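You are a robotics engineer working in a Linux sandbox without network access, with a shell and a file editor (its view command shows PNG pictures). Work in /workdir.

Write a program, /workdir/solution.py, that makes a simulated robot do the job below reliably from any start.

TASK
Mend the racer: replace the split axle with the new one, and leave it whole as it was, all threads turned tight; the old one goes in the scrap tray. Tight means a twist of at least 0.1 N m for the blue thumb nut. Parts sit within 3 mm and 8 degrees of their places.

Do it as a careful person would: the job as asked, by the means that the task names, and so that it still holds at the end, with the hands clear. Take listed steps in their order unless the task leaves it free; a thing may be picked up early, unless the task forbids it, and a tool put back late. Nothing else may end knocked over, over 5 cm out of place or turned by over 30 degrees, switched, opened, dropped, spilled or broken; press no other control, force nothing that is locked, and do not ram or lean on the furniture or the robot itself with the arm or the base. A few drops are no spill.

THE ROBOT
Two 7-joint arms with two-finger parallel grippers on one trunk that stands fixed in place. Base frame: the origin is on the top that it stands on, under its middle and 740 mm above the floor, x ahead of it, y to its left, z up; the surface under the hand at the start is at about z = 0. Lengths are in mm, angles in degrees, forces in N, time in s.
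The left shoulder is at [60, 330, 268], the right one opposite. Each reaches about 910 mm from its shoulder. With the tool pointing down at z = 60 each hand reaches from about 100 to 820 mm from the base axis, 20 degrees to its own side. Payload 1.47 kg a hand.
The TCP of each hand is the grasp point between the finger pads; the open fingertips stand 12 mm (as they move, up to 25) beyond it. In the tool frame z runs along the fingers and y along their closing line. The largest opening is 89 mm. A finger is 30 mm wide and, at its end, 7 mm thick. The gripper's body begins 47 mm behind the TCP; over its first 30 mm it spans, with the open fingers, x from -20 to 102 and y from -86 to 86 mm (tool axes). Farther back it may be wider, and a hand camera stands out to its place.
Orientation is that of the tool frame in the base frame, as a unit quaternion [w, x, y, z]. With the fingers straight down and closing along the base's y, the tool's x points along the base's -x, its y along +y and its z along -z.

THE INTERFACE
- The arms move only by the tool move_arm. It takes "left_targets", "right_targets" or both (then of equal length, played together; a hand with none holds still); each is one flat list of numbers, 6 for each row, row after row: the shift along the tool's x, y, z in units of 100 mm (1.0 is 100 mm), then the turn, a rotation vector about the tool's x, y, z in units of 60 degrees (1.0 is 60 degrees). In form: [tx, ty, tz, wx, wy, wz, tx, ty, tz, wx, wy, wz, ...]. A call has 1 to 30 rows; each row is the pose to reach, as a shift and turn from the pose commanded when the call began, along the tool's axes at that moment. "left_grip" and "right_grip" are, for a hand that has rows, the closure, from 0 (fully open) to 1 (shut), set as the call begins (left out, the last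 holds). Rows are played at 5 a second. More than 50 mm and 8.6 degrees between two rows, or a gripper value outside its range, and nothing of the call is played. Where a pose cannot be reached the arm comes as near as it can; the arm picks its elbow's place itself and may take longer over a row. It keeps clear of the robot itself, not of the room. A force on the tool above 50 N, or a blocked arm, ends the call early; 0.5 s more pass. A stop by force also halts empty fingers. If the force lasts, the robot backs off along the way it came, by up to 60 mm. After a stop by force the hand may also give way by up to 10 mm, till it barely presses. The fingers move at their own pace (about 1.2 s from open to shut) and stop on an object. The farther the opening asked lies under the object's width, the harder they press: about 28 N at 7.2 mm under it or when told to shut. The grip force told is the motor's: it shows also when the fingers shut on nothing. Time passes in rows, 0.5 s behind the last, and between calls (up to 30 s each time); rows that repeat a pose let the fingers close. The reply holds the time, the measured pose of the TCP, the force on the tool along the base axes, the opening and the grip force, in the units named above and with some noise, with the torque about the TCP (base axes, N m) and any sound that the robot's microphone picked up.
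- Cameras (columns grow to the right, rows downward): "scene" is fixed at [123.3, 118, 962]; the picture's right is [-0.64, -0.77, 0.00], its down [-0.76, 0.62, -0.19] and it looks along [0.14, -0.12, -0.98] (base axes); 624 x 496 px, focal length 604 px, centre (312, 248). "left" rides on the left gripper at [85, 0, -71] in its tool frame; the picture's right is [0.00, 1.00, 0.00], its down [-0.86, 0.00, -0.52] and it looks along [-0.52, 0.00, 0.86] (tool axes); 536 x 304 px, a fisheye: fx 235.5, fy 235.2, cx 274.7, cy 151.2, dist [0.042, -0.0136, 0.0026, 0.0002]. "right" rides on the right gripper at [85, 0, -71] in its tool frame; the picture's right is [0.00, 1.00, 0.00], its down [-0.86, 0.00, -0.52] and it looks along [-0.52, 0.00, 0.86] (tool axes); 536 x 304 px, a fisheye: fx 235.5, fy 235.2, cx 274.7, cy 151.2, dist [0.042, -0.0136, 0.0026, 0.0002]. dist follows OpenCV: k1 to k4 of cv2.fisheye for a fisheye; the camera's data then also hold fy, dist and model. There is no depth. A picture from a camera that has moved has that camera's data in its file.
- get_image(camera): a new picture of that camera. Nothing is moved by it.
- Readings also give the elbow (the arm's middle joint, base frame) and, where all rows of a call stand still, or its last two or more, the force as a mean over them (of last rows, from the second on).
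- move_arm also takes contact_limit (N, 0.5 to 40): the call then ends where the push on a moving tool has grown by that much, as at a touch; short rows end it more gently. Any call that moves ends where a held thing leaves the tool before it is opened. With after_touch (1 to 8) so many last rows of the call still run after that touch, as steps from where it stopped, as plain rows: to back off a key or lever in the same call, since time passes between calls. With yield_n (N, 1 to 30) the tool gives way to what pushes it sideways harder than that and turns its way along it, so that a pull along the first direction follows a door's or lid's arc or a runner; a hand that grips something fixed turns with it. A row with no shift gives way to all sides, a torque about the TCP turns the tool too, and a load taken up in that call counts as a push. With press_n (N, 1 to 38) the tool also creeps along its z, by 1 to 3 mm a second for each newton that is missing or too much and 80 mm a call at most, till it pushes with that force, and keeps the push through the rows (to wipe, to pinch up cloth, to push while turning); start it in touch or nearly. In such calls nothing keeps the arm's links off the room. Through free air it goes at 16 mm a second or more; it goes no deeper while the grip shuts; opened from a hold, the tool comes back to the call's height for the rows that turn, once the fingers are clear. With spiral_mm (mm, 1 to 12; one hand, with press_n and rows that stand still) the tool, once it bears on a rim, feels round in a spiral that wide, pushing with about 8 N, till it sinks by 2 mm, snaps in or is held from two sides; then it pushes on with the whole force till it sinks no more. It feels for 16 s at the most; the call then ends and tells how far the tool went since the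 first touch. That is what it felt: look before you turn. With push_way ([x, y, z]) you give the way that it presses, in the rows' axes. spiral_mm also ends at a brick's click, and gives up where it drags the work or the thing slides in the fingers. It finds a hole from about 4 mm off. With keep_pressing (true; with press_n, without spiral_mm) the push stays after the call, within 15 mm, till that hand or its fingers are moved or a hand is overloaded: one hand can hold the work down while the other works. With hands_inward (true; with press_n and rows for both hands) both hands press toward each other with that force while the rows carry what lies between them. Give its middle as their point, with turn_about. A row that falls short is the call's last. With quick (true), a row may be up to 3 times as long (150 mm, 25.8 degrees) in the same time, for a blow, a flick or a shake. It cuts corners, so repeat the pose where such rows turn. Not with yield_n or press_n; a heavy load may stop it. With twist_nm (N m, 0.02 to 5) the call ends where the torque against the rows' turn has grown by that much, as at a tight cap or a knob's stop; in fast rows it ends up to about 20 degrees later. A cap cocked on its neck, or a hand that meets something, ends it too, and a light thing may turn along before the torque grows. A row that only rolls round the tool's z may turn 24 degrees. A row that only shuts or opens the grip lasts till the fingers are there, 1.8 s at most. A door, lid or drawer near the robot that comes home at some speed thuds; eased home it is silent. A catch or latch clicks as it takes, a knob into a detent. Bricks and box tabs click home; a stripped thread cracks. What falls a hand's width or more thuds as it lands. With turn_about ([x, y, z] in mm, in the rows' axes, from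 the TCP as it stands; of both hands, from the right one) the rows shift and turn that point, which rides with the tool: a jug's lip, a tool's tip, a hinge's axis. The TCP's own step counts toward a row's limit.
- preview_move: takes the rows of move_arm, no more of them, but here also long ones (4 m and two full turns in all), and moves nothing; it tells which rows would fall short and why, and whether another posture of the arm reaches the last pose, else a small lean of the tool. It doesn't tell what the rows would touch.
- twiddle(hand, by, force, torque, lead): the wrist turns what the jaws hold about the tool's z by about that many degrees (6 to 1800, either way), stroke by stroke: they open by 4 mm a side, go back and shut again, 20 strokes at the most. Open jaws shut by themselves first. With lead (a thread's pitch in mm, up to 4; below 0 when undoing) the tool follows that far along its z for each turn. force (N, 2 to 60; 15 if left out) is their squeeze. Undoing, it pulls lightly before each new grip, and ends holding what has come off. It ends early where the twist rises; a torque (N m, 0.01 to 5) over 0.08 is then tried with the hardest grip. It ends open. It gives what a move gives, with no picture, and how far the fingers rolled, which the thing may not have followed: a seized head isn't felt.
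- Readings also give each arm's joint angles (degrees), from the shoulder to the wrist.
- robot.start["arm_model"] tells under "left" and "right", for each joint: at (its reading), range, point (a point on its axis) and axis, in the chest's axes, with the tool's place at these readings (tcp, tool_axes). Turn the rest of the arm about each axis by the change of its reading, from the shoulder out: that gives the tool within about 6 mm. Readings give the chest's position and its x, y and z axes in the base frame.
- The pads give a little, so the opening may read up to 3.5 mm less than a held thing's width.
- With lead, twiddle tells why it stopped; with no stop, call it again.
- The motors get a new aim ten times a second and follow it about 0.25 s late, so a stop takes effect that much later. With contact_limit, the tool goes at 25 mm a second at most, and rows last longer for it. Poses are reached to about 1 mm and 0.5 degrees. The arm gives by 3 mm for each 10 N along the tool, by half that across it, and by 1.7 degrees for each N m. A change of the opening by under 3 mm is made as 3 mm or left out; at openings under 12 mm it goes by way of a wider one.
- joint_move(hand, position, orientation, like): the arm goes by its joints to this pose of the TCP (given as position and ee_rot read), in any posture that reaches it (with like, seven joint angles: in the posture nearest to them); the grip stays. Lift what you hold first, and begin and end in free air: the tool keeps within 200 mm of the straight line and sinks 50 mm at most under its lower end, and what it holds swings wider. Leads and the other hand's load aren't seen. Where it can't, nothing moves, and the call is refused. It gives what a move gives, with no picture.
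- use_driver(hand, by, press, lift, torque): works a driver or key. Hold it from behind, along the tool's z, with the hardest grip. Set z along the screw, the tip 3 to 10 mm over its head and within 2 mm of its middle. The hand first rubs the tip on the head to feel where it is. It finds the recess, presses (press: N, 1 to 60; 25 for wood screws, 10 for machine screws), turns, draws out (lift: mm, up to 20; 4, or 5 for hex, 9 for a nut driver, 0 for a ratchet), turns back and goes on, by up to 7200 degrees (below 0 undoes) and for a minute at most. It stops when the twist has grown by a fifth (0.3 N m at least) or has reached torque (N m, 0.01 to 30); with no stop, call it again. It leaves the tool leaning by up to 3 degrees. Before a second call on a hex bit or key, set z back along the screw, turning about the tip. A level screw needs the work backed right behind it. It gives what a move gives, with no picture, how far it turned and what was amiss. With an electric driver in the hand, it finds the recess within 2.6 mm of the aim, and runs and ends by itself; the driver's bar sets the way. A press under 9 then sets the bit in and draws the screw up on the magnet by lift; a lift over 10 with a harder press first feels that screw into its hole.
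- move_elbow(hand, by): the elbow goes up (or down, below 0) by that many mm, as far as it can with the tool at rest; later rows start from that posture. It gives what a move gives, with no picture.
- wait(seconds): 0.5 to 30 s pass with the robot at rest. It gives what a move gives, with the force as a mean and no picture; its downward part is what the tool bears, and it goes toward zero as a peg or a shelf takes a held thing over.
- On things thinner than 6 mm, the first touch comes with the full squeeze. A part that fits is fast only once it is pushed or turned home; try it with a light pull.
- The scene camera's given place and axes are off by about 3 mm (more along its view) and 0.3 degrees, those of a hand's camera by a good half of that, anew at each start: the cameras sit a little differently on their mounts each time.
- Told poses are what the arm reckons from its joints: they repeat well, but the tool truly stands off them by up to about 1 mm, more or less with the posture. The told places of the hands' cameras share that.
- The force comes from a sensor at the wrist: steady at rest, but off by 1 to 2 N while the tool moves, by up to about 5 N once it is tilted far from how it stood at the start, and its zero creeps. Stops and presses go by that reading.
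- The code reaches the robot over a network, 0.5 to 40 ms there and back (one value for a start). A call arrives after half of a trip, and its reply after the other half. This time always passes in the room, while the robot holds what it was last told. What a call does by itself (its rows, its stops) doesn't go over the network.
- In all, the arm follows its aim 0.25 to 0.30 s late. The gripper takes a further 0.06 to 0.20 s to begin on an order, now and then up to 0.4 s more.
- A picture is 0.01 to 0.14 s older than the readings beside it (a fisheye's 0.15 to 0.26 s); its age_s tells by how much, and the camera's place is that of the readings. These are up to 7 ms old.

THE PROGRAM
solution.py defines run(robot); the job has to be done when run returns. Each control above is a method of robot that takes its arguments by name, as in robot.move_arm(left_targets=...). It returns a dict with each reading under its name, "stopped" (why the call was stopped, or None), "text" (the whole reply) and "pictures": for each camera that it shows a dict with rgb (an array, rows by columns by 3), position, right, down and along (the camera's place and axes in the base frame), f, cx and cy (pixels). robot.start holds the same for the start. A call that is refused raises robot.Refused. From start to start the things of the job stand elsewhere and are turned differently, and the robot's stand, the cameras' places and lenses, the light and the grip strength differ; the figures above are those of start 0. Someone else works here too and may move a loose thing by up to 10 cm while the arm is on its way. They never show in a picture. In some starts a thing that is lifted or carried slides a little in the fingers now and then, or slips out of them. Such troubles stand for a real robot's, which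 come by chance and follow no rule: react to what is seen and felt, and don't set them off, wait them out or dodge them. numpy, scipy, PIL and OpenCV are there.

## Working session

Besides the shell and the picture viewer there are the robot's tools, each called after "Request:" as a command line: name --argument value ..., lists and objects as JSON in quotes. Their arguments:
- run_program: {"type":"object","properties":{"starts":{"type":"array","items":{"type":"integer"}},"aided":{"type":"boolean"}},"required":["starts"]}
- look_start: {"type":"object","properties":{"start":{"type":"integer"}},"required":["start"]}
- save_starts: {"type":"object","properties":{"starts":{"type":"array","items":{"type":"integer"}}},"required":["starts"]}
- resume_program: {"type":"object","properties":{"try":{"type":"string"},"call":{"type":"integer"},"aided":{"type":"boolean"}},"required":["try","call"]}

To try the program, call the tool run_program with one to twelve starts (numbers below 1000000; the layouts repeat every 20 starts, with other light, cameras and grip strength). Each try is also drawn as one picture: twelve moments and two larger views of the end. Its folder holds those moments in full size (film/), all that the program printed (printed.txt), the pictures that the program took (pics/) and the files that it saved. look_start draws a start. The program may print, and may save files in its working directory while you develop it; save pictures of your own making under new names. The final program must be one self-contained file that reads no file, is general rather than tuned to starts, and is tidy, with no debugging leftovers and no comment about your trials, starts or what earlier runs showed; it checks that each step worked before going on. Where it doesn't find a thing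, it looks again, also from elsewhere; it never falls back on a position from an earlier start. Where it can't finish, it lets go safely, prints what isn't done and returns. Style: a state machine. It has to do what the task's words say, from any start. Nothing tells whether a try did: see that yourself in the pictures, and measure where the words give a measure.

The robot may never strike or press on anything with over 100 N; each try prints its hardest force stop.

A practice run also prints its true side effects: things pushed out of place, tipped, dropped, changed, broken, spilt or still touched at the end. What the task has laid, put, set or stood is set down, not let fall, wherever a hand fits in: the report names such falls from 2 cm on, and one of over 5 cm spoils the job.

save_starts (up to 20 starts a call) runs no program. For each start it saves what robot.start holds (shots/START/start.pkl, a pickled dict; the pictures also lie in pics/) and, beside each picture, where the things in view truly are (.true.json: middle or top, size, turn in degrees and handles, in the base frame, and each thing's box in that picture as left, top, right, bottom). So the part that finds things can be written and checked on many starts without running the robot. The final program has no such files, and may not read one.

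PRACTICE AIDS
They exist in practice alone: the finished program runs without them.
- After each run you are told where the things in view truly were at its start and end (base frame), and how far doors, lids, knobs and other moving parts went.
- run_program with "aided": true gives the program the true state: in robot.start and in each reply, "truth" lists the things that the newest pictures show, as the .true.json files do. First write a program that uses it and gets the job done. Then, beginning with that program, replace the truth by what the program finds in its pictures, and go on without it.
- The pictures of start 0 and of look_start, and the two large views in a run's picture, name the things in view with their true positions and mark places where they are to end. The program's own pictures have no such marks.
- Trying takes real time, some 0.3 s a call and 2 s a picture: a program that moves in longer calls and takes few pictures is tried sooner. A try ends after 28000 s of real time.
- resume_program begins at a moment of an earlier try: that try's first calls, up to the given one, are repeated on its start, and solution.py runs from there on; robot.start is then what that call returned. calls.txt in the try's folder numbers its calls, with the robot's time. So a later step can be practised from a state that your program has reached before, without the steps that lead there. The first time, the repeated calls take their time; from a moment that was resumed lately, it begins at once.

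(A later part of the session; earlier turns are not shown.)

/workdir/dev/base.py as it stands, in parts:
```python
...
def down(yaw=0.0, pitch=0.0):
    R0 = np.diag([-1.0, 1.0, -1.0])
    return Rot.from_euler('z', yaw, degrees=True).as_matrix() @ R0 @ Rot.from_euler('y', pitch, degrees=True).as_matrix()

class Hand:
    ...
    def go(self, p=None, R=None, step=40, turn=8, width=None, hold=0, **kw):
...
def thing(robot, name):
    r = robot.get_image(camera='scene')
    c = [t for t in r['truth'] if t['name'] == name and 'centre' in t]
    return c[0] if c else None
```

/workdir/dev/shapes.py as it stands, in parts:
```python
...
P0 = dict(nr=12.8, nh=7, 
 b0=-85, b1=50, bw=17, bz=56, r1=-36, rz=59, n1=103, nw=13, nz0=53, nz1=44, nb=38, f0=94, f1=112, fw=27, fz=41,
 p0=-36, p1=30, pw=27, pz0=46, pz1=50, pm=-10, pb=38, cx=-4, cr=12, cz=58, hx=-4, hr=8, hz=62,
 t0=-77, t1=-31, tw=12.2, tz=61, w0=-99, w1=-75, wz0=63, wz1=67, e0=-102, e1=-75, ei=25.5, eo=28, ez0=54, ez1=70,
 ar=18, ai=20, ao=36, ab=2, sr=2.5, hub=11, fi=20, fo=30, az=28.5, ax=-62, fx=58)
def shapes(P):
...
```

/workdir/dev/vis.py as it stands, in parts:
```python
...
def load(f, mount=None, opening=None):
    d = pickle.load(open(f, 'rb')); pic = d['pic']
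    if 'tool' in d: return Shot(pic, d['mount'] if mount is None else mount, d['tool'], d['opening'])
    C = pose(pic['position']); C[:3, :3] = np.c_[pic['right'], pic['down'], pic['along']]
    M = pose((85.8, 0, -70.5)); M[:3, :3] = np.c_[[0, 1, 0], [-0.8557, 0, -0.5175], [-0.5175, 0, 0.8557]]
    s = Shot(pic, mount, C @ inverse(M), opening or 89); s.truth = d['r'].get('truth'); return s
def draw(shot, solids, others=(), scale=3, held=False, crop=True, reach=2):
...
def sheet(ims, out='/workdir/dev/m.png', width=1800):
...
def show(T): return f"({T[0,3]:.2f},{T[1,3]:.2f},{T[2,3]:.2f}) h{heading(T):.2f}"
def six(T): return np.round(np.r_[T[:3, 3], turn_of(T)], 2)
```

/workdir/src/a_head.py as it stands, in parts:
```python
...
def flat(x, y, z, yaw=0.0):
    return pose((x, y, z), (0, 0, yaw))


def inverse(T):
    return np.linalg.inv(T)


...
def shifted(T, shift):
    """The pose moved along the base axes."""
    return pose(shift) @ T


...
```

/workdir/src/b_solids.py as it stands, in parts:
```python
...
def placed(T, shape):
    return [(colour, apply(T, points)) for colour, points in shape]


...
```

```bash
cd /workdir; cat src/d_vision.py; cat dev/shapes.py; cat dev/vis.py; cat dev/base.py
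```

```text
# --------------------------------------------------------------------------------------------- vision

BOARD_RGB = np.array([146.0, 123.0, 95.0], np.float32)
PLANAR = np.array([6.0, 6.0, 0, 0, 0, 6.0])          # spreads of shift and turn for a thing that lies flat
MOUNT = np.array([2.0, 2.0, 2.0, 0.25, 0.25, 0.25])  # the same for the camera on its mount


def ramp(values, low, high):
    return np.clip((values - low) / (high - low), 0, 1)


def sample(image, pixels):
    xy = np.asarray(pixels, np.float32)
    return cv2.remap(image, xy[..., 0], xy[..., 1], cv2.INTER_LINEAR)


def balanced(rgb):
    """The picture with its colour cast and exposure evened out on the brown board."""
    rgb = rgb.astype(np.float32)
    r, g, b = np.moveaxis(rgb, 2, 0)
    board = (r > 60) & (r - b > 0.17 * r) & (r - b < 0.55 * r) & (g - b > 0.3 * (r - b)) & (r > g)
    if board.sum() < 2000:
        return rgb
    return rgb * BOARD_RGB / np.median(rgb[board], axis=0)


def colour_maps(rgb):
    """For each colour of the kit, how well each pixel matches it (0 to 1)."""
    r, g, b = np.moveaxis(cv2.GaussianBlur(rgb, (0, 0), 0.6), 2, 0)
    maps = {'green': ramp((g - np.maximum(r, b)) / (g + 15), 0.05, 0.2),
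            'blue': ramp((b - np.maximum(r, g)) / (b + 15), 0.18, 0.33),
            'red': ramp((r - np.maximum(g, b)) / (r + 15), 0.3, 0.48),
            'yellow': ramp((np.minimum(r, g) - b) / (r + 15), 0.28, 0.42)}
    warm = ramp((r - b) / (r + 15), 0.05, 0.2)
    grey = (1 - warm) * (1 - maps['green']) * (1 - maps['blue'])
    light = ramp((r + g + b) / 3, 65, 115)
    maps.update(white=grey * light, dark=grey * (1 - light), board=warm * (1 - maps['red']) * (1 - maps['yellow']))
    return maps


class Shot:
    """One picture: its colours, its camera, and the pixels that the robot's own fingers hide."""

    def __init__(self, picture, mount=None, tool=None, opening=None):
        self.told = pose(picture['position'])
        self.told[:3, :3] = Rotation.from_matrix(np.c_[picture['right'], picture['down'], picture['along']]).as_matrix()
        self.camera = self.told if mount is None else self.told @ mount
        self.focal = np.array([picture['f'], picture.get('fy', picture['f'])])
        self.centre = np.array([picture['cx'], picture['cy']]) - 0.5
        self.dist = picture['dist'] if picture.get('model') == 'fisheye' else None
        self.tool = tool
        self.rgb = balanced(picture['rgb'])
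        self.maps = colour_maps(self.rgb)
        self.frame = self.field_of_view()
        self.clear = self.frame.copy()
        if tool is not None:
            for _, points in placed(tool, finger_shape(opening)):
                cv2.fillConvexPoly(self.clear, cv2.convexHull(self.pixels(points).round().astype(np.int32)), 0)

    def field_of_view(self):
        seen = np.zeros(self.rgb.shape[:2], np.float32)
        seen[2:-2, 2:-2] = 1
        if self.dist is not None:
            rows, columns = np.indices(seen.shape)
            seen[np.hypot(columns - self.centre[0], rows - self.centre[1]) > 1.1 * self.focal[0]] = 0
            seen[-20:] = 0
        return seen

    def pixels(self, points, camera=None):
        q = apply(inverse(self.camera if camera is None else camera), points)
        if self.dist is None:
            return self.centre + self.focal * q[..., :2] / q[..., 2:]
        radius = np.linalg.norm(q[..., :2], axis=-1, keepdims=True) + 1e-9
        angle = np.arctan2(radius, q[..., 2:])
        bent = angle * (1 + sum(k * angle ** (2 * i + 2) for i, k in enumerate(self.dist)))
        return self.centre + self.focal * bent * q[..., :2] / radius

    def cast(self, points, z):
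        """Where the lines of sight through the points meet the level plane at z."""
        eye = self.camera[:3, 3]
        return eye[:2] + (points[:, :2] - eye[:2]) * (eye[2] - z) / np.maximum(eye[2] - points[:, 2:], 5.0)


class Plan:
    """A shot redrawn as a plan of the level plane at z, between the corners low and high."""

    def __init__(self, shot, z, low, high, step):
        self.shot, self.z, self.low, self.step = shot, z, np.asarray(low, float), step
        self.size = np.ceil((np.asarray(high) - self.low) / step).astype(int)[::-1] + 1

    def cells(self, points):
        return (self.shot.cast(points, self.z) - self.low) / self.step

    def view(self, images):
        rows, columns = np.indices(self.size)
        points = np.dstack([self.low[0] + columns * self.step, self.low[1] + rows * self.step, np.full(self.size, self.z)])
        pixels = self.shot.pixels(points)
        return [sample(image, pixels) for image in images]

    def paint(self, solids):
        """An image of the solids' numbers (from 1), higher ones painted over lower ones."""
        labels = np.zeros(self.size, np.uint8)
        for i in np.argsort([points[:, 2].max() for _, points in solids], kind='stable'):
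            outline = cv2.convexHull((self.cells(solids[i][1]) * 16).round().astype(np.int32))
            cv2.fillConvexPoly(labels, outline, int(i + 1), shift=4)
        return labels


def plan_around(shot, solids, margin, step):
    points = corners(solids)
    z = points[:, 2].mean()
    spread = shot.cast(points, z)
    return Plan(shot, z, spread.min(0) - margin, spread.max(0) + margin, step)


def outline(shot, solids, others):
    """Points where the solids should show a change of colour: (solid, corner, next corner, fraction) each."""
    plan = plan_around(shot, solids, 5.0, 0.4)
    colours = np.array([''] + [colour for colour, _ in solids + others])
    labels = plan.paint(solids + others)
    found = []
    for i, (colour, points) in enumerate(solids):
        if colour in ('hidden', 'yellow'):
            continue
        cells = plan.cells(points)
        ring = cv2.convexHull(cells.astype(np.float32), returnPoints=False)[:, 0]
        for a, b in zip(ring, np.roll(ring, -1)):
            along = cells[b] - cells[a]
            length = np.linalg.norm(along)
            if length < 2:
                continue
            count = max(1, int(length / 5))
            fractions = (np.arange(count) + 0.5) / count
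            spots = cells[a] + fractions[:, None] * along
            outward = 3 * np.array([along[1], -along[0]]) / length
            inner, outer = (labels[tuple((spots + s * outward).round().astype(int).T[::-1])] for s in (-1, 1))
            shows = (inner == i + 1) & (colours[outer] != colour) & (colours[outer] != 'hidden')
            found += [(i, a, b, f) for f in fractions[shows]]
    return found


def match_edges(shot, solids, marks, reach, visible):
    """Seek each outline point across its edge: points, normals, pixels found, and how sure each one is."""
    starts, ends = (np.array([solids[m[0]][1][m[k]] for m in marks]) for k in (1, 2))
    points = starts + np.array([m[3] for m in marks])[:, None] * (ends - starts)
    expected = shot.pixels(points)
    along = shot.pixels(points + 0.01 * (ends - starts)) - expected
    normals = np.c_[along[:, 1], -along[:, 0]] / np.linalg.norm(along, axis=1, keepdims=True)
    middles = shot.pixels(np.array([solid.mean(0) for _, solid in solids]))[[m[0] for m in marks]]
    normals *= np.sign(np.sum(normals * (expected - middles), axis=1, keepdims=True))

    offsets = np.arange(-reach - 2.5, reach + 2.6, 0.5)
    lines = expected[:, None] + offsets[:, None] * normals[:, None]
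    colours = np.array([solids[m[0]][0] for m in marks])
    match = np.zeros(lines.shape[:2], np.float32)
    for colour in set(colours):
        match[colours == colour] = sample(shot.maps[colour], lines[colours == colour])
    kernel = np.r_[np.ones(5), 0, -np.ones(5)][None] / 5
    drop = cv2.filter2D(match, -1, kernel)[:, 5:-5]
    best = np.argmax(drop - 0.15 * (offsets[5:-5] / reach) ** 2, axis=1)
    index = np.arange(len(marks))
    sure = ramp(drop[index, best], 0.15, 0.5)

    window = best[:, None] + np.arange(11)
    rgb = sample(shot.rgb, lines)[index[:, None], window]
    contrast = rgb[:, :1] - rgb[:, -1:]
    inside = np.sum((rgb - rgb[:, -1:]) * contrast, axis=2) / (np.sum(contrast ** 2, axis=2) + 1e-6)
    offset = offsets[best + 5] + 0.5 * np.sum(np.clip(inside, 0, 1) - 0.5, axis=1)
    in_view = sample(visible, lines)[index[:, None], window].min(axis=1) > 0.9
    found = expected + offset[:, None] * normals
    return points[in_view], normals[in_view], found[in_view], sure[in_view]


def fit(shots, shape, guess, spread=PLANAR, others=(), held=False, calibrate=False, reaches=(10, 6, 3, 2)):
    """Move a shape from its guessed pose till its outline lies on the pictures' edges.

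    spread tells how far it may shift and turn along its own axes (0: not at all). With calibrate the
    camera's mount is fitted too. Gives the pose, the share of the outline that agrees, and the mount.
    """
    spreads = np.r_[spread, MOUNT if calibrate else np.zeros(6)]
    free = np.flatnonzero(spreads)
    x = np.zeros(12)
    cameras = [shot.camera for shot in shots]
    agreement = 0.0

    def misses(x, edges):
        T, mount = guess @ pose(x[:3], x[3:6]), pose(x[6:9], x[9:])
        return np.concatenate([np.sum((shot.pixels(apply(T, own), camera @ mount) - found) * normals, axis=1)
                               for shot, camera, own, normals, found, _ in edges])

    for reach in reaches:
        T = guess @ pose(x[:3], x[3:6])
        solids, edges = placed(T, shape), []
        for shot, camera in zip(shots, cameras):
            marks = outline(shot, solids, list(others))
            if marks:
                points, *rest = match_edges(shot, solids, marks, reach, shot.frame if held else shot.clear)
                edges.append((shot, camera, apply(inverse(T), points), *rest))
        sure = np.concatenate([edge[-1] for edge in edges] + [[]])
        if sure.sum() < 8:
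            return guess, 0.0, np.eye(4)
        for _ in range(4):
            miss = misses(x, edges)
            slopes = np.array([(misses(x + 0.05 * np.eye(12)[k], edges) - miss) / 0.05 for k in free]).T
            weights = sure / (1 + (miss / (0.35 * reach)) ** 2)
            normal = slopes.T @ (slopes * weights[:, None]) + np.diag(spreads[free] ** -2.0)
            x[free] -= np.linalg.solve(normal, slopes.T @ (weights * miss) + x[free] / spreads[free] ** 2)
        agreement = float(np.mean(sure * (np.abs(misses(x, edges)) < 1.5)))
        for shot, camera in zip(shots, cameras):
            shot.camera = camera @ pose(x[6:9], x[9:])
    return guess @ pose(x[:3], x[3:6]), agreement, pose(x[6:9], x[9:])


from vis import *
P0 = dict(nr=12.8, nh=7, 
 b0=-85, b1=50, bw=17, bz=56, r1=-36, rz=59, n1=103, nw=13, nz0=53, nz1=44, nb=38, f0=94, f1=112, fw=27, fz=41,
 p0=-36, p1=30, pw=27, pz0=46, pz1=50, pm=-10, pb=38, cx=-4, cr=12, cz=58, hx=-4, hr=8, hz=62,
 t0=-77, t1=-31, tw=12.2, tz=61, w0=-99, w1=-75, wz0=63, wz1=67, e0=-102, e1=-75, ei=25.5, eo=28, ez0=54, ez1=70,
 ar=18, ai=20, ao=36, ab=2, sr=2.5, hub=11, fi=20, fo=30, az=28.5, ax=-62, fx=58)
def shapes(P):
    g = type('P', (), P)
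    nut = [('blue', lathe([(g.nr, -g.nh), (g.nr, g.nh)]))]
    body = [('white', box((g.f0, g.f1), (-g.fw, g.fw), (38, g.fz))),
            *both_sides('green', prism([(g.p0, g.pb), (g.p1, g.pb), (g.p1, g.pz1), (g.pm, g.pz1), (g.p0, g.pz0)], (g.bw, g.pw))),
            ('green', prism([(g.b1, 38), (g.n1, g.nb), (g.n1, g.nz1), (g.b1, g.nz0)], (-g.nw, g.nw))),
            ('green', box((g.b0, g.b1), (-g.bw, g.bw), (38, g.bz))),
            *both_sides('green', box((g.b0, g.r1), (13, g.bw), (g.bz, g.rz))),
            ('dark', lathe([(g.cr, 56), (g.cr, g.cz)], g.cx)),
            ('red', lathe([(g.hr * np.cos(a), g.hz + g.hr * np.sin(a)) for a in np.radians([-30, 0, 30, 55, 80])], g.hx))]
    wing = [('white', box((g.t0, g.t1), (-g.tw, g.tw), (56, g.tz))), ('white', box((g.w0, g.w1), (-g.ei, g.ei), (g.wz0, g.wz1))),
            *both_sides('red', box((g.e0, g.e1), (g.ei, g.eo), (g.ez0, g.ez1)))]
    def axle(i, o): return [('white', roller([(g.sr, -i), (g.sr, i)])), *both_sides('dark', roller([(g.ar - g.ab, i), (g.ar, i + g.ab), (g.ar, o - g.ab), (g.ar - g.ab, o)]))]
    S = dict(nut=nut, body=body, wing=wing, axle=axle(g.ai, g.ao), front=axle(g.fi, g.fo))
    S['racer'] = body + wing + placed(pose((34, 0, 63)), nut) + placed(pose((-44, 0, 68)), nut)
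    S['wheels'] = placed(pose((g.ax, 0, g.az)), S['axle']) + placed(pose((g.fx, 0, g.az)), S['front'])
    return S
if __name__ == '__main__':
    import time
    S = shapes(P0)
    for st, c in ((1, (230, -80)), (3, (280, -130)), (4, (230, -80)), (6, (230, -80)), (7, (230, -80)), (8, (280, -30)), (13, (230, -80)), (15, (280, -30)), (18, (230, -80))):
        shots = [load(f'../runs/009_start{st}/c{k}.pkl') for k in range(4)]
        t = time.time()
        T, a, M = fit(shots, S['racer'], flat(*c, 0, 90), calibrate=True, reaches=(10, 6, 3, 2, 2))
        print(st, show(shifted(T, (-c[0], -c[1], 0))), round(a, 2), six(M), round(time.time() - t, 2))
    sheet([draw(s, placed(T, S['racer'])) for s in shots])
import pickle, sys, os
from PIL import Image
for f in ('a_head', 'b_solids', 'c_parts', 'd_vision', 'e_search'):
    p = f'/workdir/src/{f}.py'
    if os.path.exists(p): exec(compile(open(p).read(), p, 'exec'))
NOM = pose((85, 0, -71)); 
def load(f, mount=None, opening=None):
    d = pickle.load(open(f, 'rb')); pic = d['pic']
    if 'tool' in d: return Shot(pic, d['mount'] if mount is None else mount, d['tool'], d['opening'])
    C = pose(pic['position']); C[:3, :3] = np.c_[pic['right'], pic['down'], pic['along']]
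    M = pose((85.8, 0, -70.5)); M[:3, :3] = np.c_[[0, 1, 0], [-0.8557, 0, -0.5175], [-0.5175, 0, 0.8557]]
    s = Shot(pic, mount, C @ inverse(M), opening or 89); s.truth = d['r'].get('truth'); return s
def draw(shot, solids, others=(), scale=3, held=False, crop=True, reach=2):
    im = cv2.resize(np.clip(shot.rgb, 0, 255).astype(np.uint8), None, fx=scale, fy=scale, interpolation=cv2.INTER_CUBIC)
    m = cv2.resize((shot.clear < 0.5).astype(np.uint8), None, fx=scale, fy=scale, interpolation=cv2.INTER_NEAREST)
    cv2.drawContours(im, cv2.findContours(m, cv2.RETR_LIST, cv2.CHAIN_APPROX_NONE)[0], -1, (255, 128, 0), 1)
    marks = outline(shot, solids, list(others))
    if not marks: return im
    P, N, F, S = match_edges(shot, solids, marks, reach, shot.frame if held else shot.clear)
    E = shot.pixels(P)
    for e, f, s in zip(E, F, S):
        ok = s > 0.5 and np.linalg.norm(e - f) < 1.5
        cv2.circle(im, tuple(((e + 0.5) * scale - 0.5).round().astype(int)), 1, (255, 255, 0) if ok else (255, 0, 255), -1)
    if crop and len(E):
        lo = np.maximum((E.min(0) - 12) * scale, 0).astype(int); hi = ((E.max(0) + 12) * scale).astype(int)
        im = im[lo[1]:hi[1], lo[0]:hi[0]]
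    return im
def sheet(ims, out='/workdir/dev/m.png', width=1800):
    rows, cur, w = [], [], 0
    for im in ims:
        if cur and w + im.shape[1] > width: rows.append(cur); cur, w = [], 0
        cur.append(im); w += im.shape[1] + 2
    rows.append(cur)
    R = []
    for r in rows:
        H = max(i.shape[0] for i in r); R.append(np.hstack([np.pad(i, ((0, H + 2 - i.shape[0]), (0, 2), (0, 0))) for i in r]))
    W = max(r.shape[1] for r in R)
    Image.fromarray(np.vstack([np.pad(r, ((0, 0), (0, W - r.shape[1]), (0, 0))) for r in R])).save(out)
def show(T): return f"({T[0,3]:.2f},{T[1,3]:.2f},{T[2,3]:.2f}) h{heading(T):.2f}"
def six(T): return np.round(np.r_[T[:3, 3], turn_of(T)], 2)
import numpy as np, cv2, pickle, json
from scipy.spatial.transform import Rotation as Rot

def quat_to_R(q):
    return Rot.from_quat([q[1], q[2], q[3], q[0]]).as_matrix()

def down(yaw=0.0, pitch=0.0):
    R0 = np.diag([-1.0, 1.0, -1.0])
    return Rot.from_euler('z', yaw, degrees=True).as_matrix() @ R0 @ Rot.from_euler('y', pitch, degrees=True).as_matrix()

class Hand:
    def __init__(self, robot, side):
        self.robot, self.side = robot, side
        self.last = robot.start
        self.sync()
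    def sync(self):
        self.p = self.pos.copy(); self.R = self.rot.copy()
    @property
    def pos(self): return np.array(self.last[self.side + '_position'], float)
    @property
    def rot(self): return quat_to_R(self.last[self.side + '_ee_rot'])
    @property
    def force(self): return np.array(self.last[self.side + '_ft_force'], float)
    @property
    def opening(self): return self.last[self.side + '_opening']
    def rows(self, poses):
        out = []
        for p, R in poses:
            out += list(self.R.T @ (p - self.p) / 100) + list(Rot.from_matrix(self.R.T @ R).as_rotvec(degrees=True) / 60)
        return [float(v) for v in out]
    def go(self, p=None, R=None, step=40, turn=8, width=None, hold=0, **kw):
        p = self.p if p is None else np.array(p, float); R = self.R if R is None else R
        rv = Rot.from_matrix(self.R.T @ R).as_rotvec(degrees=True)
        n = max(1, int(np.ceil(max(np.linalg.norm(p - self.p) / step, np.linalg.norm(rv) / turn))))
        poses = [(self.p + (p - self.p) * k / n, self.R @ Rot.from_rotvec(rv * k / n, degrees=True).as_matrix()) for k in range(1, n + 1)]
        poses += [poses[-1]] * hold
        if width is not None: kw[self.side + '_grip'] = float(np.clip(1 - width / 89, 0, 1))
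        while poses:
            part, poses = poses[:30], poses[30:]
            self.last = self.robot.move_arm(**{self.side + '_targets': self.rows(part)}, **kw)
            if self.last['stopped']:
                self.sync(); break
            self.p, self.R = part[-1]
        return self.last
    def show(self, tag=''):
        r = self.last; s = self.side
        print(tag, 't', r['time_s'], 'pos', r[s+'_position'], 'cmd', np.round(self.p,1), 'F', r[s+'_ft_force'], 'M', r[s+'_moment'], 'open', r[s+'_opening'], r[s+'_finger_force'], 'J', r[s+'_joint angles'], 'stop', r['stopped'])
        extra = [l for l in r['text'].split('\n') if not l.startswith(('left','right','time_s','chest','stops so','stopped in'))]
        if extra: print('    ', extra)

def snap(robot, cam, name):
    r = robot.get_image(camera=cam)
    pic = r['pictures'][cam]
    pickle.dump({'pic': pic, 'r': {k: v for k, v in r.items() if k != 'pictures'}}, open(name + '.pkl', 'wb'))
    return pic

def tip(w):
    return 12 + np.sqrt(55**2 - (35.465 - (88.9 - w) / 2) ** 2) - 42.04

def truth(robot, names=('nut', 'wing', 'body', 'axle', 'chassis')):
    r = robot.get_image(camera='scene')
    for t in r.get('truth', []):
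        if any(n in t['name'] for n in names): print('     T', t['name'], t.get('centre'), t.get('size'), t.get('yaw'), t.get('tilt'), t.get('foot_top_z'))

def yaw_of(R):
    return np.degrees(np.arctan2(-R[1, 0], -R[0, 0]))

def roll(h, by, rise=0.0, rate=20, hold=0, **kw):
    """turn about base z by `by` degrees (ccw from above positive)"""
    n = max(1, int(np.ceil(abs(by) / rate)))
    done = 0
    while done < n:
        m = min(n - done, int(170 // abs(by / n)), 30 - hold)
        poses = [(h.p + [0, 0, rise * k / n], Rot.from_euler('z', by * k / n, degrees=True).as_matrix() @ h.R) for k in range(1, m + 1)]
        done += m
        if done == n: poses += [poses[-1]] * hold
        h.last = h.robot.move_arm(**{h.side + '_targets': h.rows(poses)}, **kw)
        if h.last['stopped']:
            h.sync(); return
        h.p, h.R = poses[-1]
        if 'press_n' in kw: h.p[2] = h.pos[2]

def brief(h, tag=''):
    r = h.last; s = h.side
    extra = [l[:110] for l in r['text'].split('\n') if not l.startswith(('left','right','time_s','chest','stops so'))]
    print(f"{tag:10s} t{r['time_s']} pos {r[s+'_position']} yaw {yaw_of(h.rot):.1f} F {r[s+'_ft_force']} M {r[s+'_moment']} open {r[s+'_opening']} {r[s+'_finger_force']} J7 {r[s+'_joint angles'][6]}", extra or '')

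def roll(h, by, rise=0.0, rate=23, hold=0, **kw):
    """turn about base z by `by` degrees (ccw from above positive); the tool points down"""
    n = max(1, int(np.ceil(abs(by) / rate)))
    ks = list(range(1, n + 1)) + [n] * hold
    rows = []
    ax = h.R.T @ np.array([0, 0, 1.0])
    for k in ks:
        rows += list(ax * rise * k / n / 100) + list(np.array([0, 0, -1.0]) * by * k / n / 60)
    h.last = h.robot.move_arm(**{h.side + '_targets': [float(v) for v in rows]}, **kw)
    if h.last['stopped']:
        h.sync(); return
    h.p = h.p + [0, 0, rise]; h.R = h.R @ Rot.from_euler('z', -by, degrees=True).as_matrix()
    if 'press_n' in kw: h.p[2] = h.pos[2]

def thing(robot, name):
    r = robot.get_image(camera='scene')
    c = [t for t in r['truth'] if t['name'] == name and 'centre' in t]
    return c[0] if c else None
```

View /workdir/start0/pics/000_scene.png

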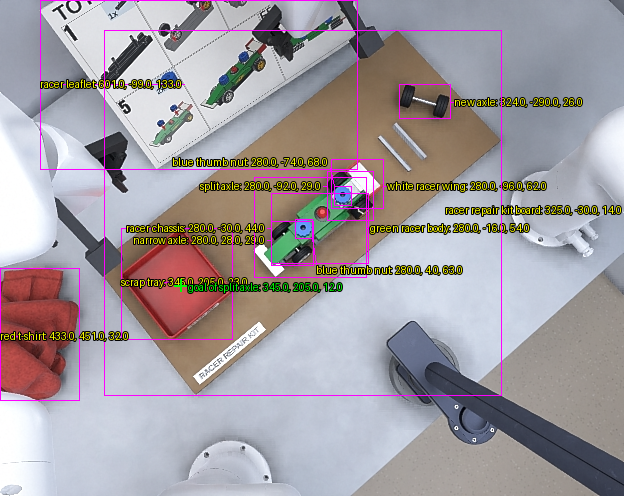

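```bash
cd /workdir/dev; cat x8.py; python shapes.py; python - <<'E'
import pickle
d=pickle.load(open('../runs/009_start1/c0.pkl','rb'))
print({k:(v if k!='rgb' else v.shape) for k,v in d['pic'].items()})
for t in d['r']['truth']: print({k:v for k,v in t.items()})
E
```

```text
def T(r, name):
    c = [t for t in r['truth'] if t['name'] == name and 'centre' in t]
    return c[0] if c else None
def look(robot, name):
    r = robot.get_image(camera='right')
    pickle.dump({'pic': r['pictures']['right'], 'r': {k: v for k, v in r.items() if k != 'pictures'}}, open(name + '.pkl', 'wb'))
    return r
def run(robot):
    h = Hand(robot, 'right'); l = Hand(robot, 'left')
    l.go([l.p[0], l.p[1], 340]); l.go([330, 330, 340], down())
    c = np.array(T(robot.start, 'split axle')['centre']) + [0, 62, -29]
    h.go([c[0] + 40, h.p[1], 330]); h.go(c + [40, 0, 200], down(0), hold=1); look(robot, 'high')
    h.go(c + [0, -5, 115], down(0), hold=1); look(robot, 'c0')
    h.go(c + [0, -25, 115], down(-90), hold=1); look(robot, 'c1')
    h.go(c + [0, -5, 115], down(-180), hold=1); look(robot, 'c2')
    h.go(c + [0, 15, 115], down(-260), hold=1); look(robot, 'c3'); h.show('c3')
    h.go(c + [60, -100, 150], down(-170)); h.go(c + [60, -230, 150], down(-90), hold=1); r = look(robot, 'zone')
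    a = T(r, 'new axle'); print('zone', a and (a['centre'], a['yaw']))
    for k in range(3):
        yaw = (a['yaw'] + 200) % 180 - 200
        h.go([a['centre'][0], a['centre'][1], 110], down(yaw), width=89, hold=1); r = look(robot, f'hover{k}'); b = T(r, 'new axle'); print('hover', b and (b['centre'], b['yaw']))
        if b and np.linalg.norm(np.subtract(a['centre'], b['centre'])) > 2: a = b; continue
        h.go([a['centre'][0], a['centre'][1], 36], step=10, contact_limit=4); brief(h, 'down')
        h.go(width=50, hold=2); brief(h, 'grip'); r = look(robot, f'grip{k}'); b = T(r, 'new axle'); print('grip', b and (b['centre'], b['yaw']))
        if h.opening > 65: break
        h.go(h.p + [0, 0, 80], width=89); a = thing(robot, 'new axle') or a
    h.go(h.p + [0, 0, 60]); brief(h, 'lift')
    for k in range(6):
        h.go(c + ([110, -180, 70] if k % 2 else [110, 60, 70]), down(-90), step=25, hold=1); r = look(robot, f'carry{k}'); b = T(r, 'new axle')
        print('carry', r['time_s'], h.opening, b and (np.round(b['centre'] - h.pos, 1), b['centre'], b['yaw'], b['tilt']), h.last['stopped'], [x for x in h.last['text'].split('\n') if 'sound' in x or 'heard' in x])
    h.go(h.p * [1, 1, 0] + [0, 0, 30], step=3, contact_limit=3); h.go(width=89); h.go(h.p + [0, 0, 70]); look(robot, 'end')
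1 (1.90,0.85,0.00) h89.87 0.78 [ 0.32  1.28  0.76  0.16 -0.13  0.09] 0.25
3 (-1.30,1.20,0.00) h89.83 0.77 [-1.15  0.17  1.78  0.07 -0.25  0.03] 0.24
4 (0.37,1.81,0.00) h89.99 0.78 [-0.03  1.49 -2.07  0.05  0.05 -0.09] 0.26
6 (0.42,0.38,0.00) h90.47 0.79 [ 0.52 -0.05  0.81  0.34  0.   -0.18] 0.26
7 (0.74,1.90,0.00) h90.02 0.78 [ 1.86  1.79  2.69  0.04 -0.03  0.08] 0.24
8 (0.70,-0.16,0.00) h90.14 0.79 [ 0.17 -0.8  -2.91  0.03 -0.01  0.08] 0.24
13 (1.41,-0.55,0.00) h89.59 0.76 [ 1.47  1.34  1.77  0.31 -0.04  0.14] 0.25
15 (-2.05,0.35,0.00) h90.07 0.74 [ 1.29 -0.24  1.6   0.21  0.1  -0.01] 0.23
18 (-1.53,-1.01,0.00) h90.05 0.78 [ 1.9  -0.39 -2.42  0.18 -0.15  0.1 ] 0.23
{'position': array([146. , -85.1, 185.9]), 'right': array([-1.e-04,  1.e+00, -7.e-04]), 'down': array([8.548e-01, 5.000e-04, 5.191e-01]), 'along': array([ 5.191e-01, -6.000e-04, -8.548e-01]), 'f': 235.5, 'cx': 274.7, 'cy': 151.2, 'fy': 235.2, 'dist': array([ 0.042 , -0.0136,  0.0026,  0.0002]), 'model': 'fisheye', 'age_s': 0.156, 'rgb': (304, 536, 3)}
{'name': 'narrow axle', 'centre': [230.0, -22.0, 29.0], 'size': [36.0, 63.0, 36.0], 'yaw': -90.0, 'tilt': 2, 'foot_top_z': [10.0, 47.0]}
{'name': 'new axle', 'centre': [243.0, -323.0, 26.0], 'size': [36.0, 75.0, 36.0], 'yaw': -139.0, 'tilt': 0, 'foot_top_z': [8.0, 44.0]}
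{'name': 'green racer body', 'centre': [230.0, -66.0, 54.0], 'size': [197.0, 54.0, 32.0], 'yaw': -90.0, 'tilt': 0, 'foot_top_z': [38.0, 70.0]}
{'name': 'white racer wing', 'centre': [230.0, -146.0, 62.0], 'size': [71.0, 56.0, 16.0], 'yaw': -90.0, 'tilt': 0, 'foot_top_z': [54.0, 70.0]}
{'name': 'blue thumb nut', 'centre': [230.0, -46.0, 63.0], 'size': [26.0, 26.0, 14.0], 'yaw': -90.0, 'tilt': 0, 'foot_top_z': [56.0, 70.0]}
{'name': 'blue thumb nut', 'centre': [230.0, -124.0, 68.0], 'size': [26.0, 26.0, 14.0], 'yaw': -90.0, 'tilt': 0, 'foot_top_z': [61.0, 75.0]}
{'name': 'split axle', 'centre': [230.0, -142.0, 29.0], 'size': [36.0, 75.0, 36.0], 'yaw': -90.0, 'tilt': 2, 'foot_top_z': [10.0, 47.0]}
{'name': 'scrap tray', 'top': [295.0, 155.0, 12.0], 'size': [114.0, 124.0], 'yaw': -90.0}
{'name': 'racer chassis', 'centre': [230.0, -80.0, 44.0], 'size': [170.0, 36.0, 53.0], 'yaw': -90.0, 'tilt': 0, 'foot_top_z': [18.0, 71.0]}
{'name': 'racer repair kit board', 'centre': [275.0, -80.0, 14.0], 'size': [640.0, 260.0, 27.0], 'yaw': -90.0, 'tilt': 0, 'foot_top_z': [0.0, 27.0]}
{'name': 'scrap tray', 'centre': [295.0, 155.0, 23.0], 'size': [120.0, 130.0, 30.0], 'yaw': -90.0, 'tilt': 0, 'foot_top_z': [8.0, 38.0]}
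{'name': 'racer leaflet', 'centre': [548.0, -94.0, 133.0], 'size': [420.0, 193.0, 265.0], 'yaw': -93.0, 'tilt': 0, 'foot_top_z': [0.0, 265.0]}
{'name': 'red t-shirt', 'centre': [383.0, 401.0, 32.0], 'corners': [[282.0, 453.0, 4.0], [430.0, 284.0, 8.0], [481.0, 357.0, 2.0], [312.0, 501.0, 4.0]], 'top_z': 111.0, 'own_corners': [[304.0, 397.0, 1.0], [376.0, 406.0, 1.0], [432.0, 303.0, 1.0], [328.0, 478.0, 1.0]], 'lies_open': 0.2, 'neck': [466.0, 380.0, 5.0]}
```

```bash
cd /workdir/dev; for s in 1 3 4 6 7 8 13 15 18; do echo == $s; grep -E "^(grip|carry|hover)" ../runs/009_start$s/printed.txt | cut -c1-150 | sed -n '1p;2p;3p;4p;5p'; done
cat > t1.py <<'E'
from shapes import *
S = shapes(P0)
for st, c in ((1, (230, -80)), (3, (280, -130)), (4, (230, -80)), (7, (230, -80)), (15, (280, -30)), (18, (230, -80))):
    shots = [load(f'../runs/009_start{st}/c{k}.pkl') for k in range(4)]
    T, a, M = fit(shots, S['racer'], flat(*c, 0, 90), calibrate=True, reaches=(10, 6, 3, 2, 2))
    print(st, show(shifted(T, (-c[0], -c[1], 0))), round(a, 2), six(M))
    for k in ['c0','c1','c2','c3','high']:
        s = load(f'../runs/009_start{st}/{k}.pkl', M)
        T1, a, _ = fit([s], S['racer'], T, spread=np.array([6,6,3,0,0,6.]), reaches=(4,3,2))
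        print('    ', k, show(shifted(T1, (-c[0], -c[1], 0))), round(a, 2))
E
python t1.py
```

```text
== 1
hover ([243.0, -323.0, 26.0], -139.0)
grip       t31.0 pos [242.3, -323.5, 37.1] yaw -138.9 F [-0.8, -0.3, 3.9] M [0.0, -0.05, 0.0] open 69.5 27.9 J7 2.1 
grip ([243.0, -322.0, 26.0], -139.0)
== 3
hover ([362.0, -384.0, 26.0], 142.0)
grip       t30.3 pos [361.9, -384.1, 37.1] yaw -38.2 F [-1.2, 0.0, 3.5] M [0.04, 0.08, 0.0] open 70.4 22.4 J7 -110.3 
grip ([362.0, -385.0, 26.0], 142.0)
== 4
hover ([267.0, -354.0, 26.0], 171.0)
grip       t31.9 pos [266.8, -353.8, 37.0] yaw 171.1 F [-1.4, 0.3, 3.7] M [0.01, 0.08, -0.01] open 69.6 27.7 J7 11.2 
grip ([267.0, -354.0, 26.0], 171.0)
== 6
hover ([315.0, -322.0, 26.0], 86.0)
grip       t29.6 pos [314.7, -322.2, 35.8] yaw -94.2 F [0.0, -0.2, -0.1] M [0.02, 0.0, 0.0] open 49.9 0.2 J7 -55.4 
grip ([323.0, -231.0, 26.0], -54.0)
hover ([323.0, -231.0, 26.0], -54.0)
grip       t37.9 pos [322.9, -231.0, 36.9] yaw -53.8 F [-1.0, -1.0, 3.7] M [0.01, 0.05, 0.0] open 70.4 22.7 J7 -80.7 
== 7
hover ([228.0, -359.0, 26.0], -138.0)
grip       t32.0 pos [230.1, -359.5, 37.9] yaw -137.9 F [-0.8, 0.6, 3.9] M [-0.07, -0.02, 0.0] open 69.6 27.6 J7 -5.9 
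grip ([229.0, -360.0, 26.0], -138.0)
== 8
hover ([290.0, -215.0, 26.0], -90.0)
grip       t27.7 pos [289.8, -214.9, 37.2] yaw -90.1 F [-1.6, -1.0, 3.8] M [-0.03, 0.0, -0.01] open 69.6 28.0 J7 -56.8 
grip ([290.0, -215.0, 26.0], -90.0)
== 13
hover ([242.0, -323.0, 26.0], 177.0)
grip       t32.7 pos [242.2, -322.8, 37.4] yaw 177.1 F [-0.2, -0.9, 4.3] M [0.02, -0.01, 0.01] open 70.0 28.2 J7 46.7 
grip ([242.0, -323.0, 26.0], 177.0)
== 15
hover ([316.0, -292.0, 26.0], 92.0)
grip       t28.3 pos [316.1, -291.9, 37.3] yaw -88.1 F [-0.5, -0.5, 3.8] M [-0.01, 0.05, 0.02] open 70.4 22.0 J7 -47.8 
grip ([316.0, -292.0, 26.0], 92.0)
== 18
hover ([301.0, -341.0, 26.0], 20.0)
grip       t29.9 pos [301.2, -341.3, 37.5] yaw -159.9 F [-2.2, 0.1, 5.0] M [-0.03, 0.04, 0.01] open 69.9 25.2 J7 -4.1 
grip ([302.0, -341.0, 26.0], 20.0)
1 (1.90,0.85,0.00) h89.87 0.78 [ 0.32  1.28  0.76  0.16 -0.13  0.09]
     c0 (2.02,0.95,0.14) h89.80 0.78
     c1 (1.91,1.54,0.58) h89.80 0.84
     c2 (1.39,0.96,-0.56) h90.06 0.77
     c3 (1.94,0.21,0.21) h89.89 0.8
     high (1.86,1.42,-0.12) h89.85 0.9
3 (-1.30,1.20,0.00) h89.83 0.77 [-1.15  0.17  1.78  0.07 -0.25  0.03]
     c0 (-1.54,1.46,0.73) h89.80 0.74
     c1 (-1.33,1.25,0.17) h89.83 0.82
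     c2 (-1.56,1.39,-0.44) h89.92 0.73
     c3 (-1.32,0.86,-0.15) h89.86 0.8
     high (-0.75,1.41,-0.32) h89.89 0.89
4 (0.37,1.81,0.00) h89.99 0.78 [-0.03  1.49 -2.07  0.05  0.05 -0.09]
     c0 (0.41,1.85,-0.19) h89.93 0.76
     c1 (0.41,2.13,0.46) h90.02 0.85
     c2 (0.03,1.91,-0.31) h90.10 0.78
     c3 (0.44,1.41,0.34) h89.97 0.81
     high (0.44,2.64,0.18) h90.07 0.89
7 (0.74,1.90,0.00) h90.02 0.78 [ 1.86  1.79  2.69  0.04 -0.03  0.08]
     c0 (0.78,2.08,-0.08) h89.95 0.76
     c1 (0.77,2.05,0.39) h90.00 0.84
     c2 (0.38,2.09,-0.41) h90.17 0.75
     c3 (0.79,1.45,0.10) h90.04 0.8
     high (0.99,2.94,-1.08) h90.08 0.9
15 (-2.05,0.35,0.00) h90.07 0.74 [ 1.29 -0.24  1.6   0.21  0.1  -0.01]
     c0 (-2.05,0.51,-0.51) h89.92 0.72
     c1 (-1.96,0.21,0.32) h90.06 0.82
     c2 (-2.57,0.50,-0.33) h90.20 0.71
     c3 (-1.88,-0.30,0.69) h90.13 0.8
     high (-1.97,0.86,-0.52) h90.14 0.87
18 (-1.53,-1.01,0.00) h90.05 0.78 [ 1.9  -0.39 -2.42  0.18 -0.15  0.1 ]
     c0 (-1.44,-0.95,-0.06) h90.05 0.75
     c1 (-1.56,-0.35,0.64) h90.03 0.84
     c2 (-1.75,-1.00,-0.35) h90.11 0.73
     c3 (-1.51,-1.23,0.12) h90.03 0.81
     high (-1.16,-0.30,0.11) h90.07 0.88
```

```bash
cd /workdir/dev; cat > t2.py <<'E'
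from shapes import *
S = shapes(P0)
ims=[]
for st, c in ((1, (230, -80)), (3, (280, -130)), (4, (230, -80)), (7, (230, -80)), (8, (280, -30)), (13, (230, -80)),(15, (280, -30)), (18, (230, -80))):
    shots = [load(f'../runs/009_start{st}/c{k}.pkl') for k in range(4)]
    T, a, M = fit(shots, S['racer'], flat(*c, 0, 90), calibrate=True, reaches=(10, 6, 3, 2, 2))
    print(st, show(shifted(T, (-c[0], -c[1], 0))), round(a, 2), six(M))
    for k in ['zone','hover0','grip0']:
        s = load(f'../runs/009_start{st}/{k}.pkl', M, 70 if k=='grip0' else 89)
        t = [t for t in s.truth if t['name']=='new axle'][0]
        G = flat(*t['centre'][:2], 26, t['yaw'])
        T1, a, _ = fit([s], S['axle'], G, spread=np.array([6,6,0,0,0,6.]), reaches=(6,4,3,2))
        print('    ', k, 'fit-truth', np.round(T1[:3,3]-G[:3,3],1), 'own', six(inverse(G)@T1), round(a, 2), 'in tool', np.round((inverse(s.tool)@T1)[:3,3],1))
        if st in (15,4): ims.append(draw(s, placed(T1,S['axle']), scale=3))
sheet(ims, width=1300)
E
python t2.py
```

```text
1 (1.90,0.85,0.00) h89.87 0.78 [ 0.32  1.28  0.76  0.16 -0.13  0.09]
     zone fit-truth [2.2 0.6 0. ] own [-2.03  1.02  0.    0.    0.   -0.17] 0.91 in tool [-12.1 -45.9 123.6]
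     hover0 fit-truth [2.7 0.  0. ] own [-2.05  1.75  0.    0.    0.   -0.24] 0.76 in tool [ 1.3  0.8 84.1]
     grip0 fit-truth [ 1.  -0.1  0. ] own [-0.69  0.7   0.    0.    0.    0.02] 0.68 in tool [ 1.  -1.1 11.1]
3 (-1.30,1.20,0.00) h89.83 0.77 [-1.15  0.17  1.78  0.07 -0.25  0.03]
     zone fit-truth [-1.5  1.6  0. ] own [ 2.18 -0.37  0.    0.    0.    0.12] 0.87 in tool [-23.3  21.5 123.8]
     hover0 fit-truth [-1.4  1.3  0. ] own [ 1.92 -0.19  0.    0.    0.    0.22] 0.64 in tool [ 1.4 -0.3 83.9]
     grip0 fit-truth [-1.2  0.6  0. ] own [ 1.31  0.23  0.    0.    0.   -0.31] 0.73 in tool [-0.2 -0.8 11.2]
4 (0.37,1.81,0.00) h89.99 0.78 [-0.03  1.49 -2.07  0.05  0.05 -0.09]
     zone fit-truth [0.6 2.1 0. ] own [-0.23 -2.14  0.    0.    0.   -0.48] 0.87 in tool [-43.4 -22.7 123.7]
     hover0 fit-truth [0.3 0.8 0. ] own [-0.2  -0.84  0.    0.    0.   -0.56] 0.8 in tool [ 1.7  1.  84. ]
     grip0 fit-truth [-0.8  1.   0. ] own [ 0.93 -0.85  0.    0.    0.   -0.53] 0.66 in tool [-0.1  1.  11.3]
7 (0.74,1.90,0.00) h90.02 0.78 [ 1.86  1.79  2.69  0.04 -0.03  0.08]
     zone fit-truth [0.4 1.9 0. ] own [-1.57 -1.1   0.    0.    0.   -0.3 ] 0.97 in tool [-48.3 -61.6 124. ]
     hover0 fit-truth [0.9 1.9 0. ] own [-1.97 -0.81  0.    0.    0.   -0.56] 0.78 in tool [ 1.1  0.5 83.9]
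     grip0 fit-truth [0.6 0.6 0. ] own [-0.84 -0.    0.    0.    0.   -0.21] 0.73 in tool [-1.3  0.9 11.9]
8 (0.70,-0.16,0.00) h90.14 0.79 [ 0.17 -0.8  -2.91  0.03 -0.01  0.08]
     zone fit-truth [0.1 0.6 0. ] own [-0.64  0.08  0.    0.    0.    0.07] 0.87 in tool [ 45.3 -50.9 123.7]
     hover0 fit-truth [0.4 0.4 0. ] own [-0.44  0.4   0.    0.    0.    0.23] 0.63 in tool [ 0.6 -0.2 83.5]
     grip0 fit-truth [-0.5  0.5  0. ] own [-0.46 -0.52  0.    0.    0.    0.14] 0.5 in tool [ 0.7 -1.3 11.1]
13 (1.41,-0.55,0.00) h89.59 0.76 [ 1.47  1.34  1.77  0.31 -0.04  0.14]
     zone fit-truth [ 1.9 -1.   0. ] own [-1.96  0.93  0.    0.    0.    0.1 ] 0.88 in tool [-12.1 -46.4 124.1]
     hover0 fit-truth [ 1.3 -1.6  0. ] own [-1.42  1.52  0.    0.    0.    0.2 ] 0.83 in tool [ 1.3  0.6 84.2]
     grip0 fit-truth [ 1.1 -0.9  0. ] own [-1.18  0.82  0.    0.    0.   -0.34] 0.69 in tool [ 0.9 -0.6 11.7]
15 (-2.05,0.35,0.00) h90.07 0.74 [ 1.29 -0.24  1.6   0.21  0.1  -0.01]
     zone fit-truth [-2.3  0.5  0. ] own [ 0.62  2.25  0.    0.    0.   -0.51] 0.87 in tool [-30.1 -24.  123.5]
     hover0 fit-truth [-1.9  0.7  0. ] own [0.78 1.88 0.   0.   0.   0.26] 0.65 in tool [ 1.1  0.4 84.1]
     grip0 fit-truth [-1.3 -0.3  0. ] own [-0.25  1.28  0.    0.    0.   -0.09] 0.45 in tool [ 0.6  0.6 11.3]
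18 (-1.53,-1.01,0.00) h90.05 0.78 [ 1.9  -0.39 -2.42  0.18 -0.15  0.1 ]
     zone fit-truth [-1.8 -0.7  0. ] own [-1.97 -0.03  0.    0.    0.    0.15] 0.86 in tool [-30.2  10.7 124. ]
     hover0 fit-truth [-1.6 -0.9  0. ] own [-1.8  -0.27  0.    0.    0.    0.07] 0.74 in tool [ 1.  -0.9 84. ]
     grip0 fit-truth [-2.5 -2.4  0. ] own [-3.22 -1.4   0.    0.    0.   -0.51] 0.72 in tool [ 0.3  1.  11.7]
```

View /workdir/dev/m.png

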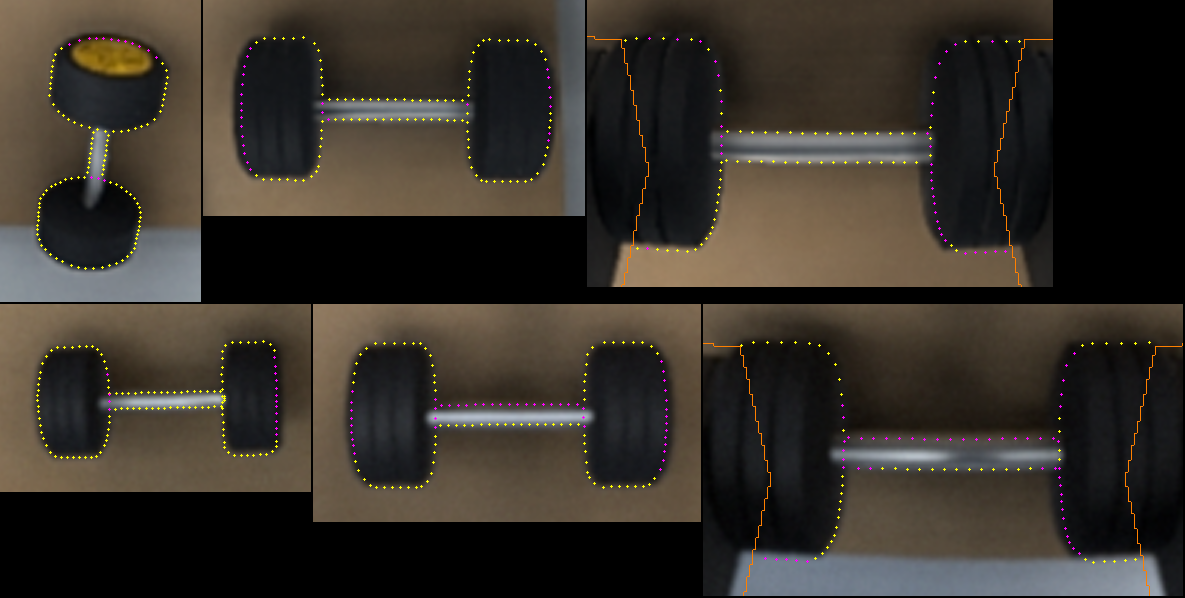

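```bash
cd /workdir/dev; cat > x9.py <<'E'
def T(r, name):
    c = [t for t in r['truth'] if t['name'] == name and 'centre' in t]
    return c[0] if c else None
def look(robot, name, h):
    r = robot.get_image(camera='right')
    pickle.dump({'pic': r['pictures']['right'], 'r': {k: v for k, v in r.items() if k != 'pictures'}, 'pos': h.pos, 'rot': h.rot, 'open': h.opening}, open(name + '.pkl', 'wb'))
    return r
def run(robot):
    h = Hand(robot, 'right'); l = Hand(robot, 'left')
    l.go([l.p[0], l.p[1], 340]); l.go([330, 330, 340], down())
    c = np.array(T(robot.start, 'split axle')['centre']) + [0, 62, -29]
    h.go([c[0] + 40, h.p[1], 330]); h.go(c + [60, -230, 150], down(-90), hold=1); r = look(robot, 'zone', h)
    a = T(r, 'new axle')
    for k in range(3):
        yaw = (a['yaw'] + 200) % 180 - 200
        h.go([a['centre'][0], a['centre'][1], 110], down(yaw), width=89, hold=3); r = look(robot, f'hover{k}', h); b = T(r, 'new axle')
        if b and np.linalg.norm(np.subtract(a['centre'], b['centre'])) > 2: a = b; continue
        h.go([a['centre'][0], a['centre'][1], 39], step=10, contact_limit=4)
        h.go(width=40, hold=6)
        if h.opening > 65: break
        h.go(h.p + [0, 0, 80], width=89); a = thing(robot, 'new axle') or a
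    h.go(h.p + [0, 0, 80])
    D = []
    for yaw in (0, -180):
        for k in range(4):
            h.go(c + [0.25 * k, 0.25 * k, 115 + 0.25 * k], down(yaw), hold=3); r = look(robot, f'held{-yaw}_{k}', h); b = T(r, 'new axle')
            D.append(h.pos - b['centre'])
    D = np.array(D); print('told - true', D.mean(0).round(2), D[:4].mean(0).round(2), D[4:].mean(0).round(2))
    h.go(c + [110, 0, 115]); h.go(c + [110, 0, 30], step=10, contact_limit=3); h.go(width=89, hold=3); h.go(h.p + [0, 0, 70])
E
cat base.py x9.py > ../solution.py
```

```text
(no output)
```

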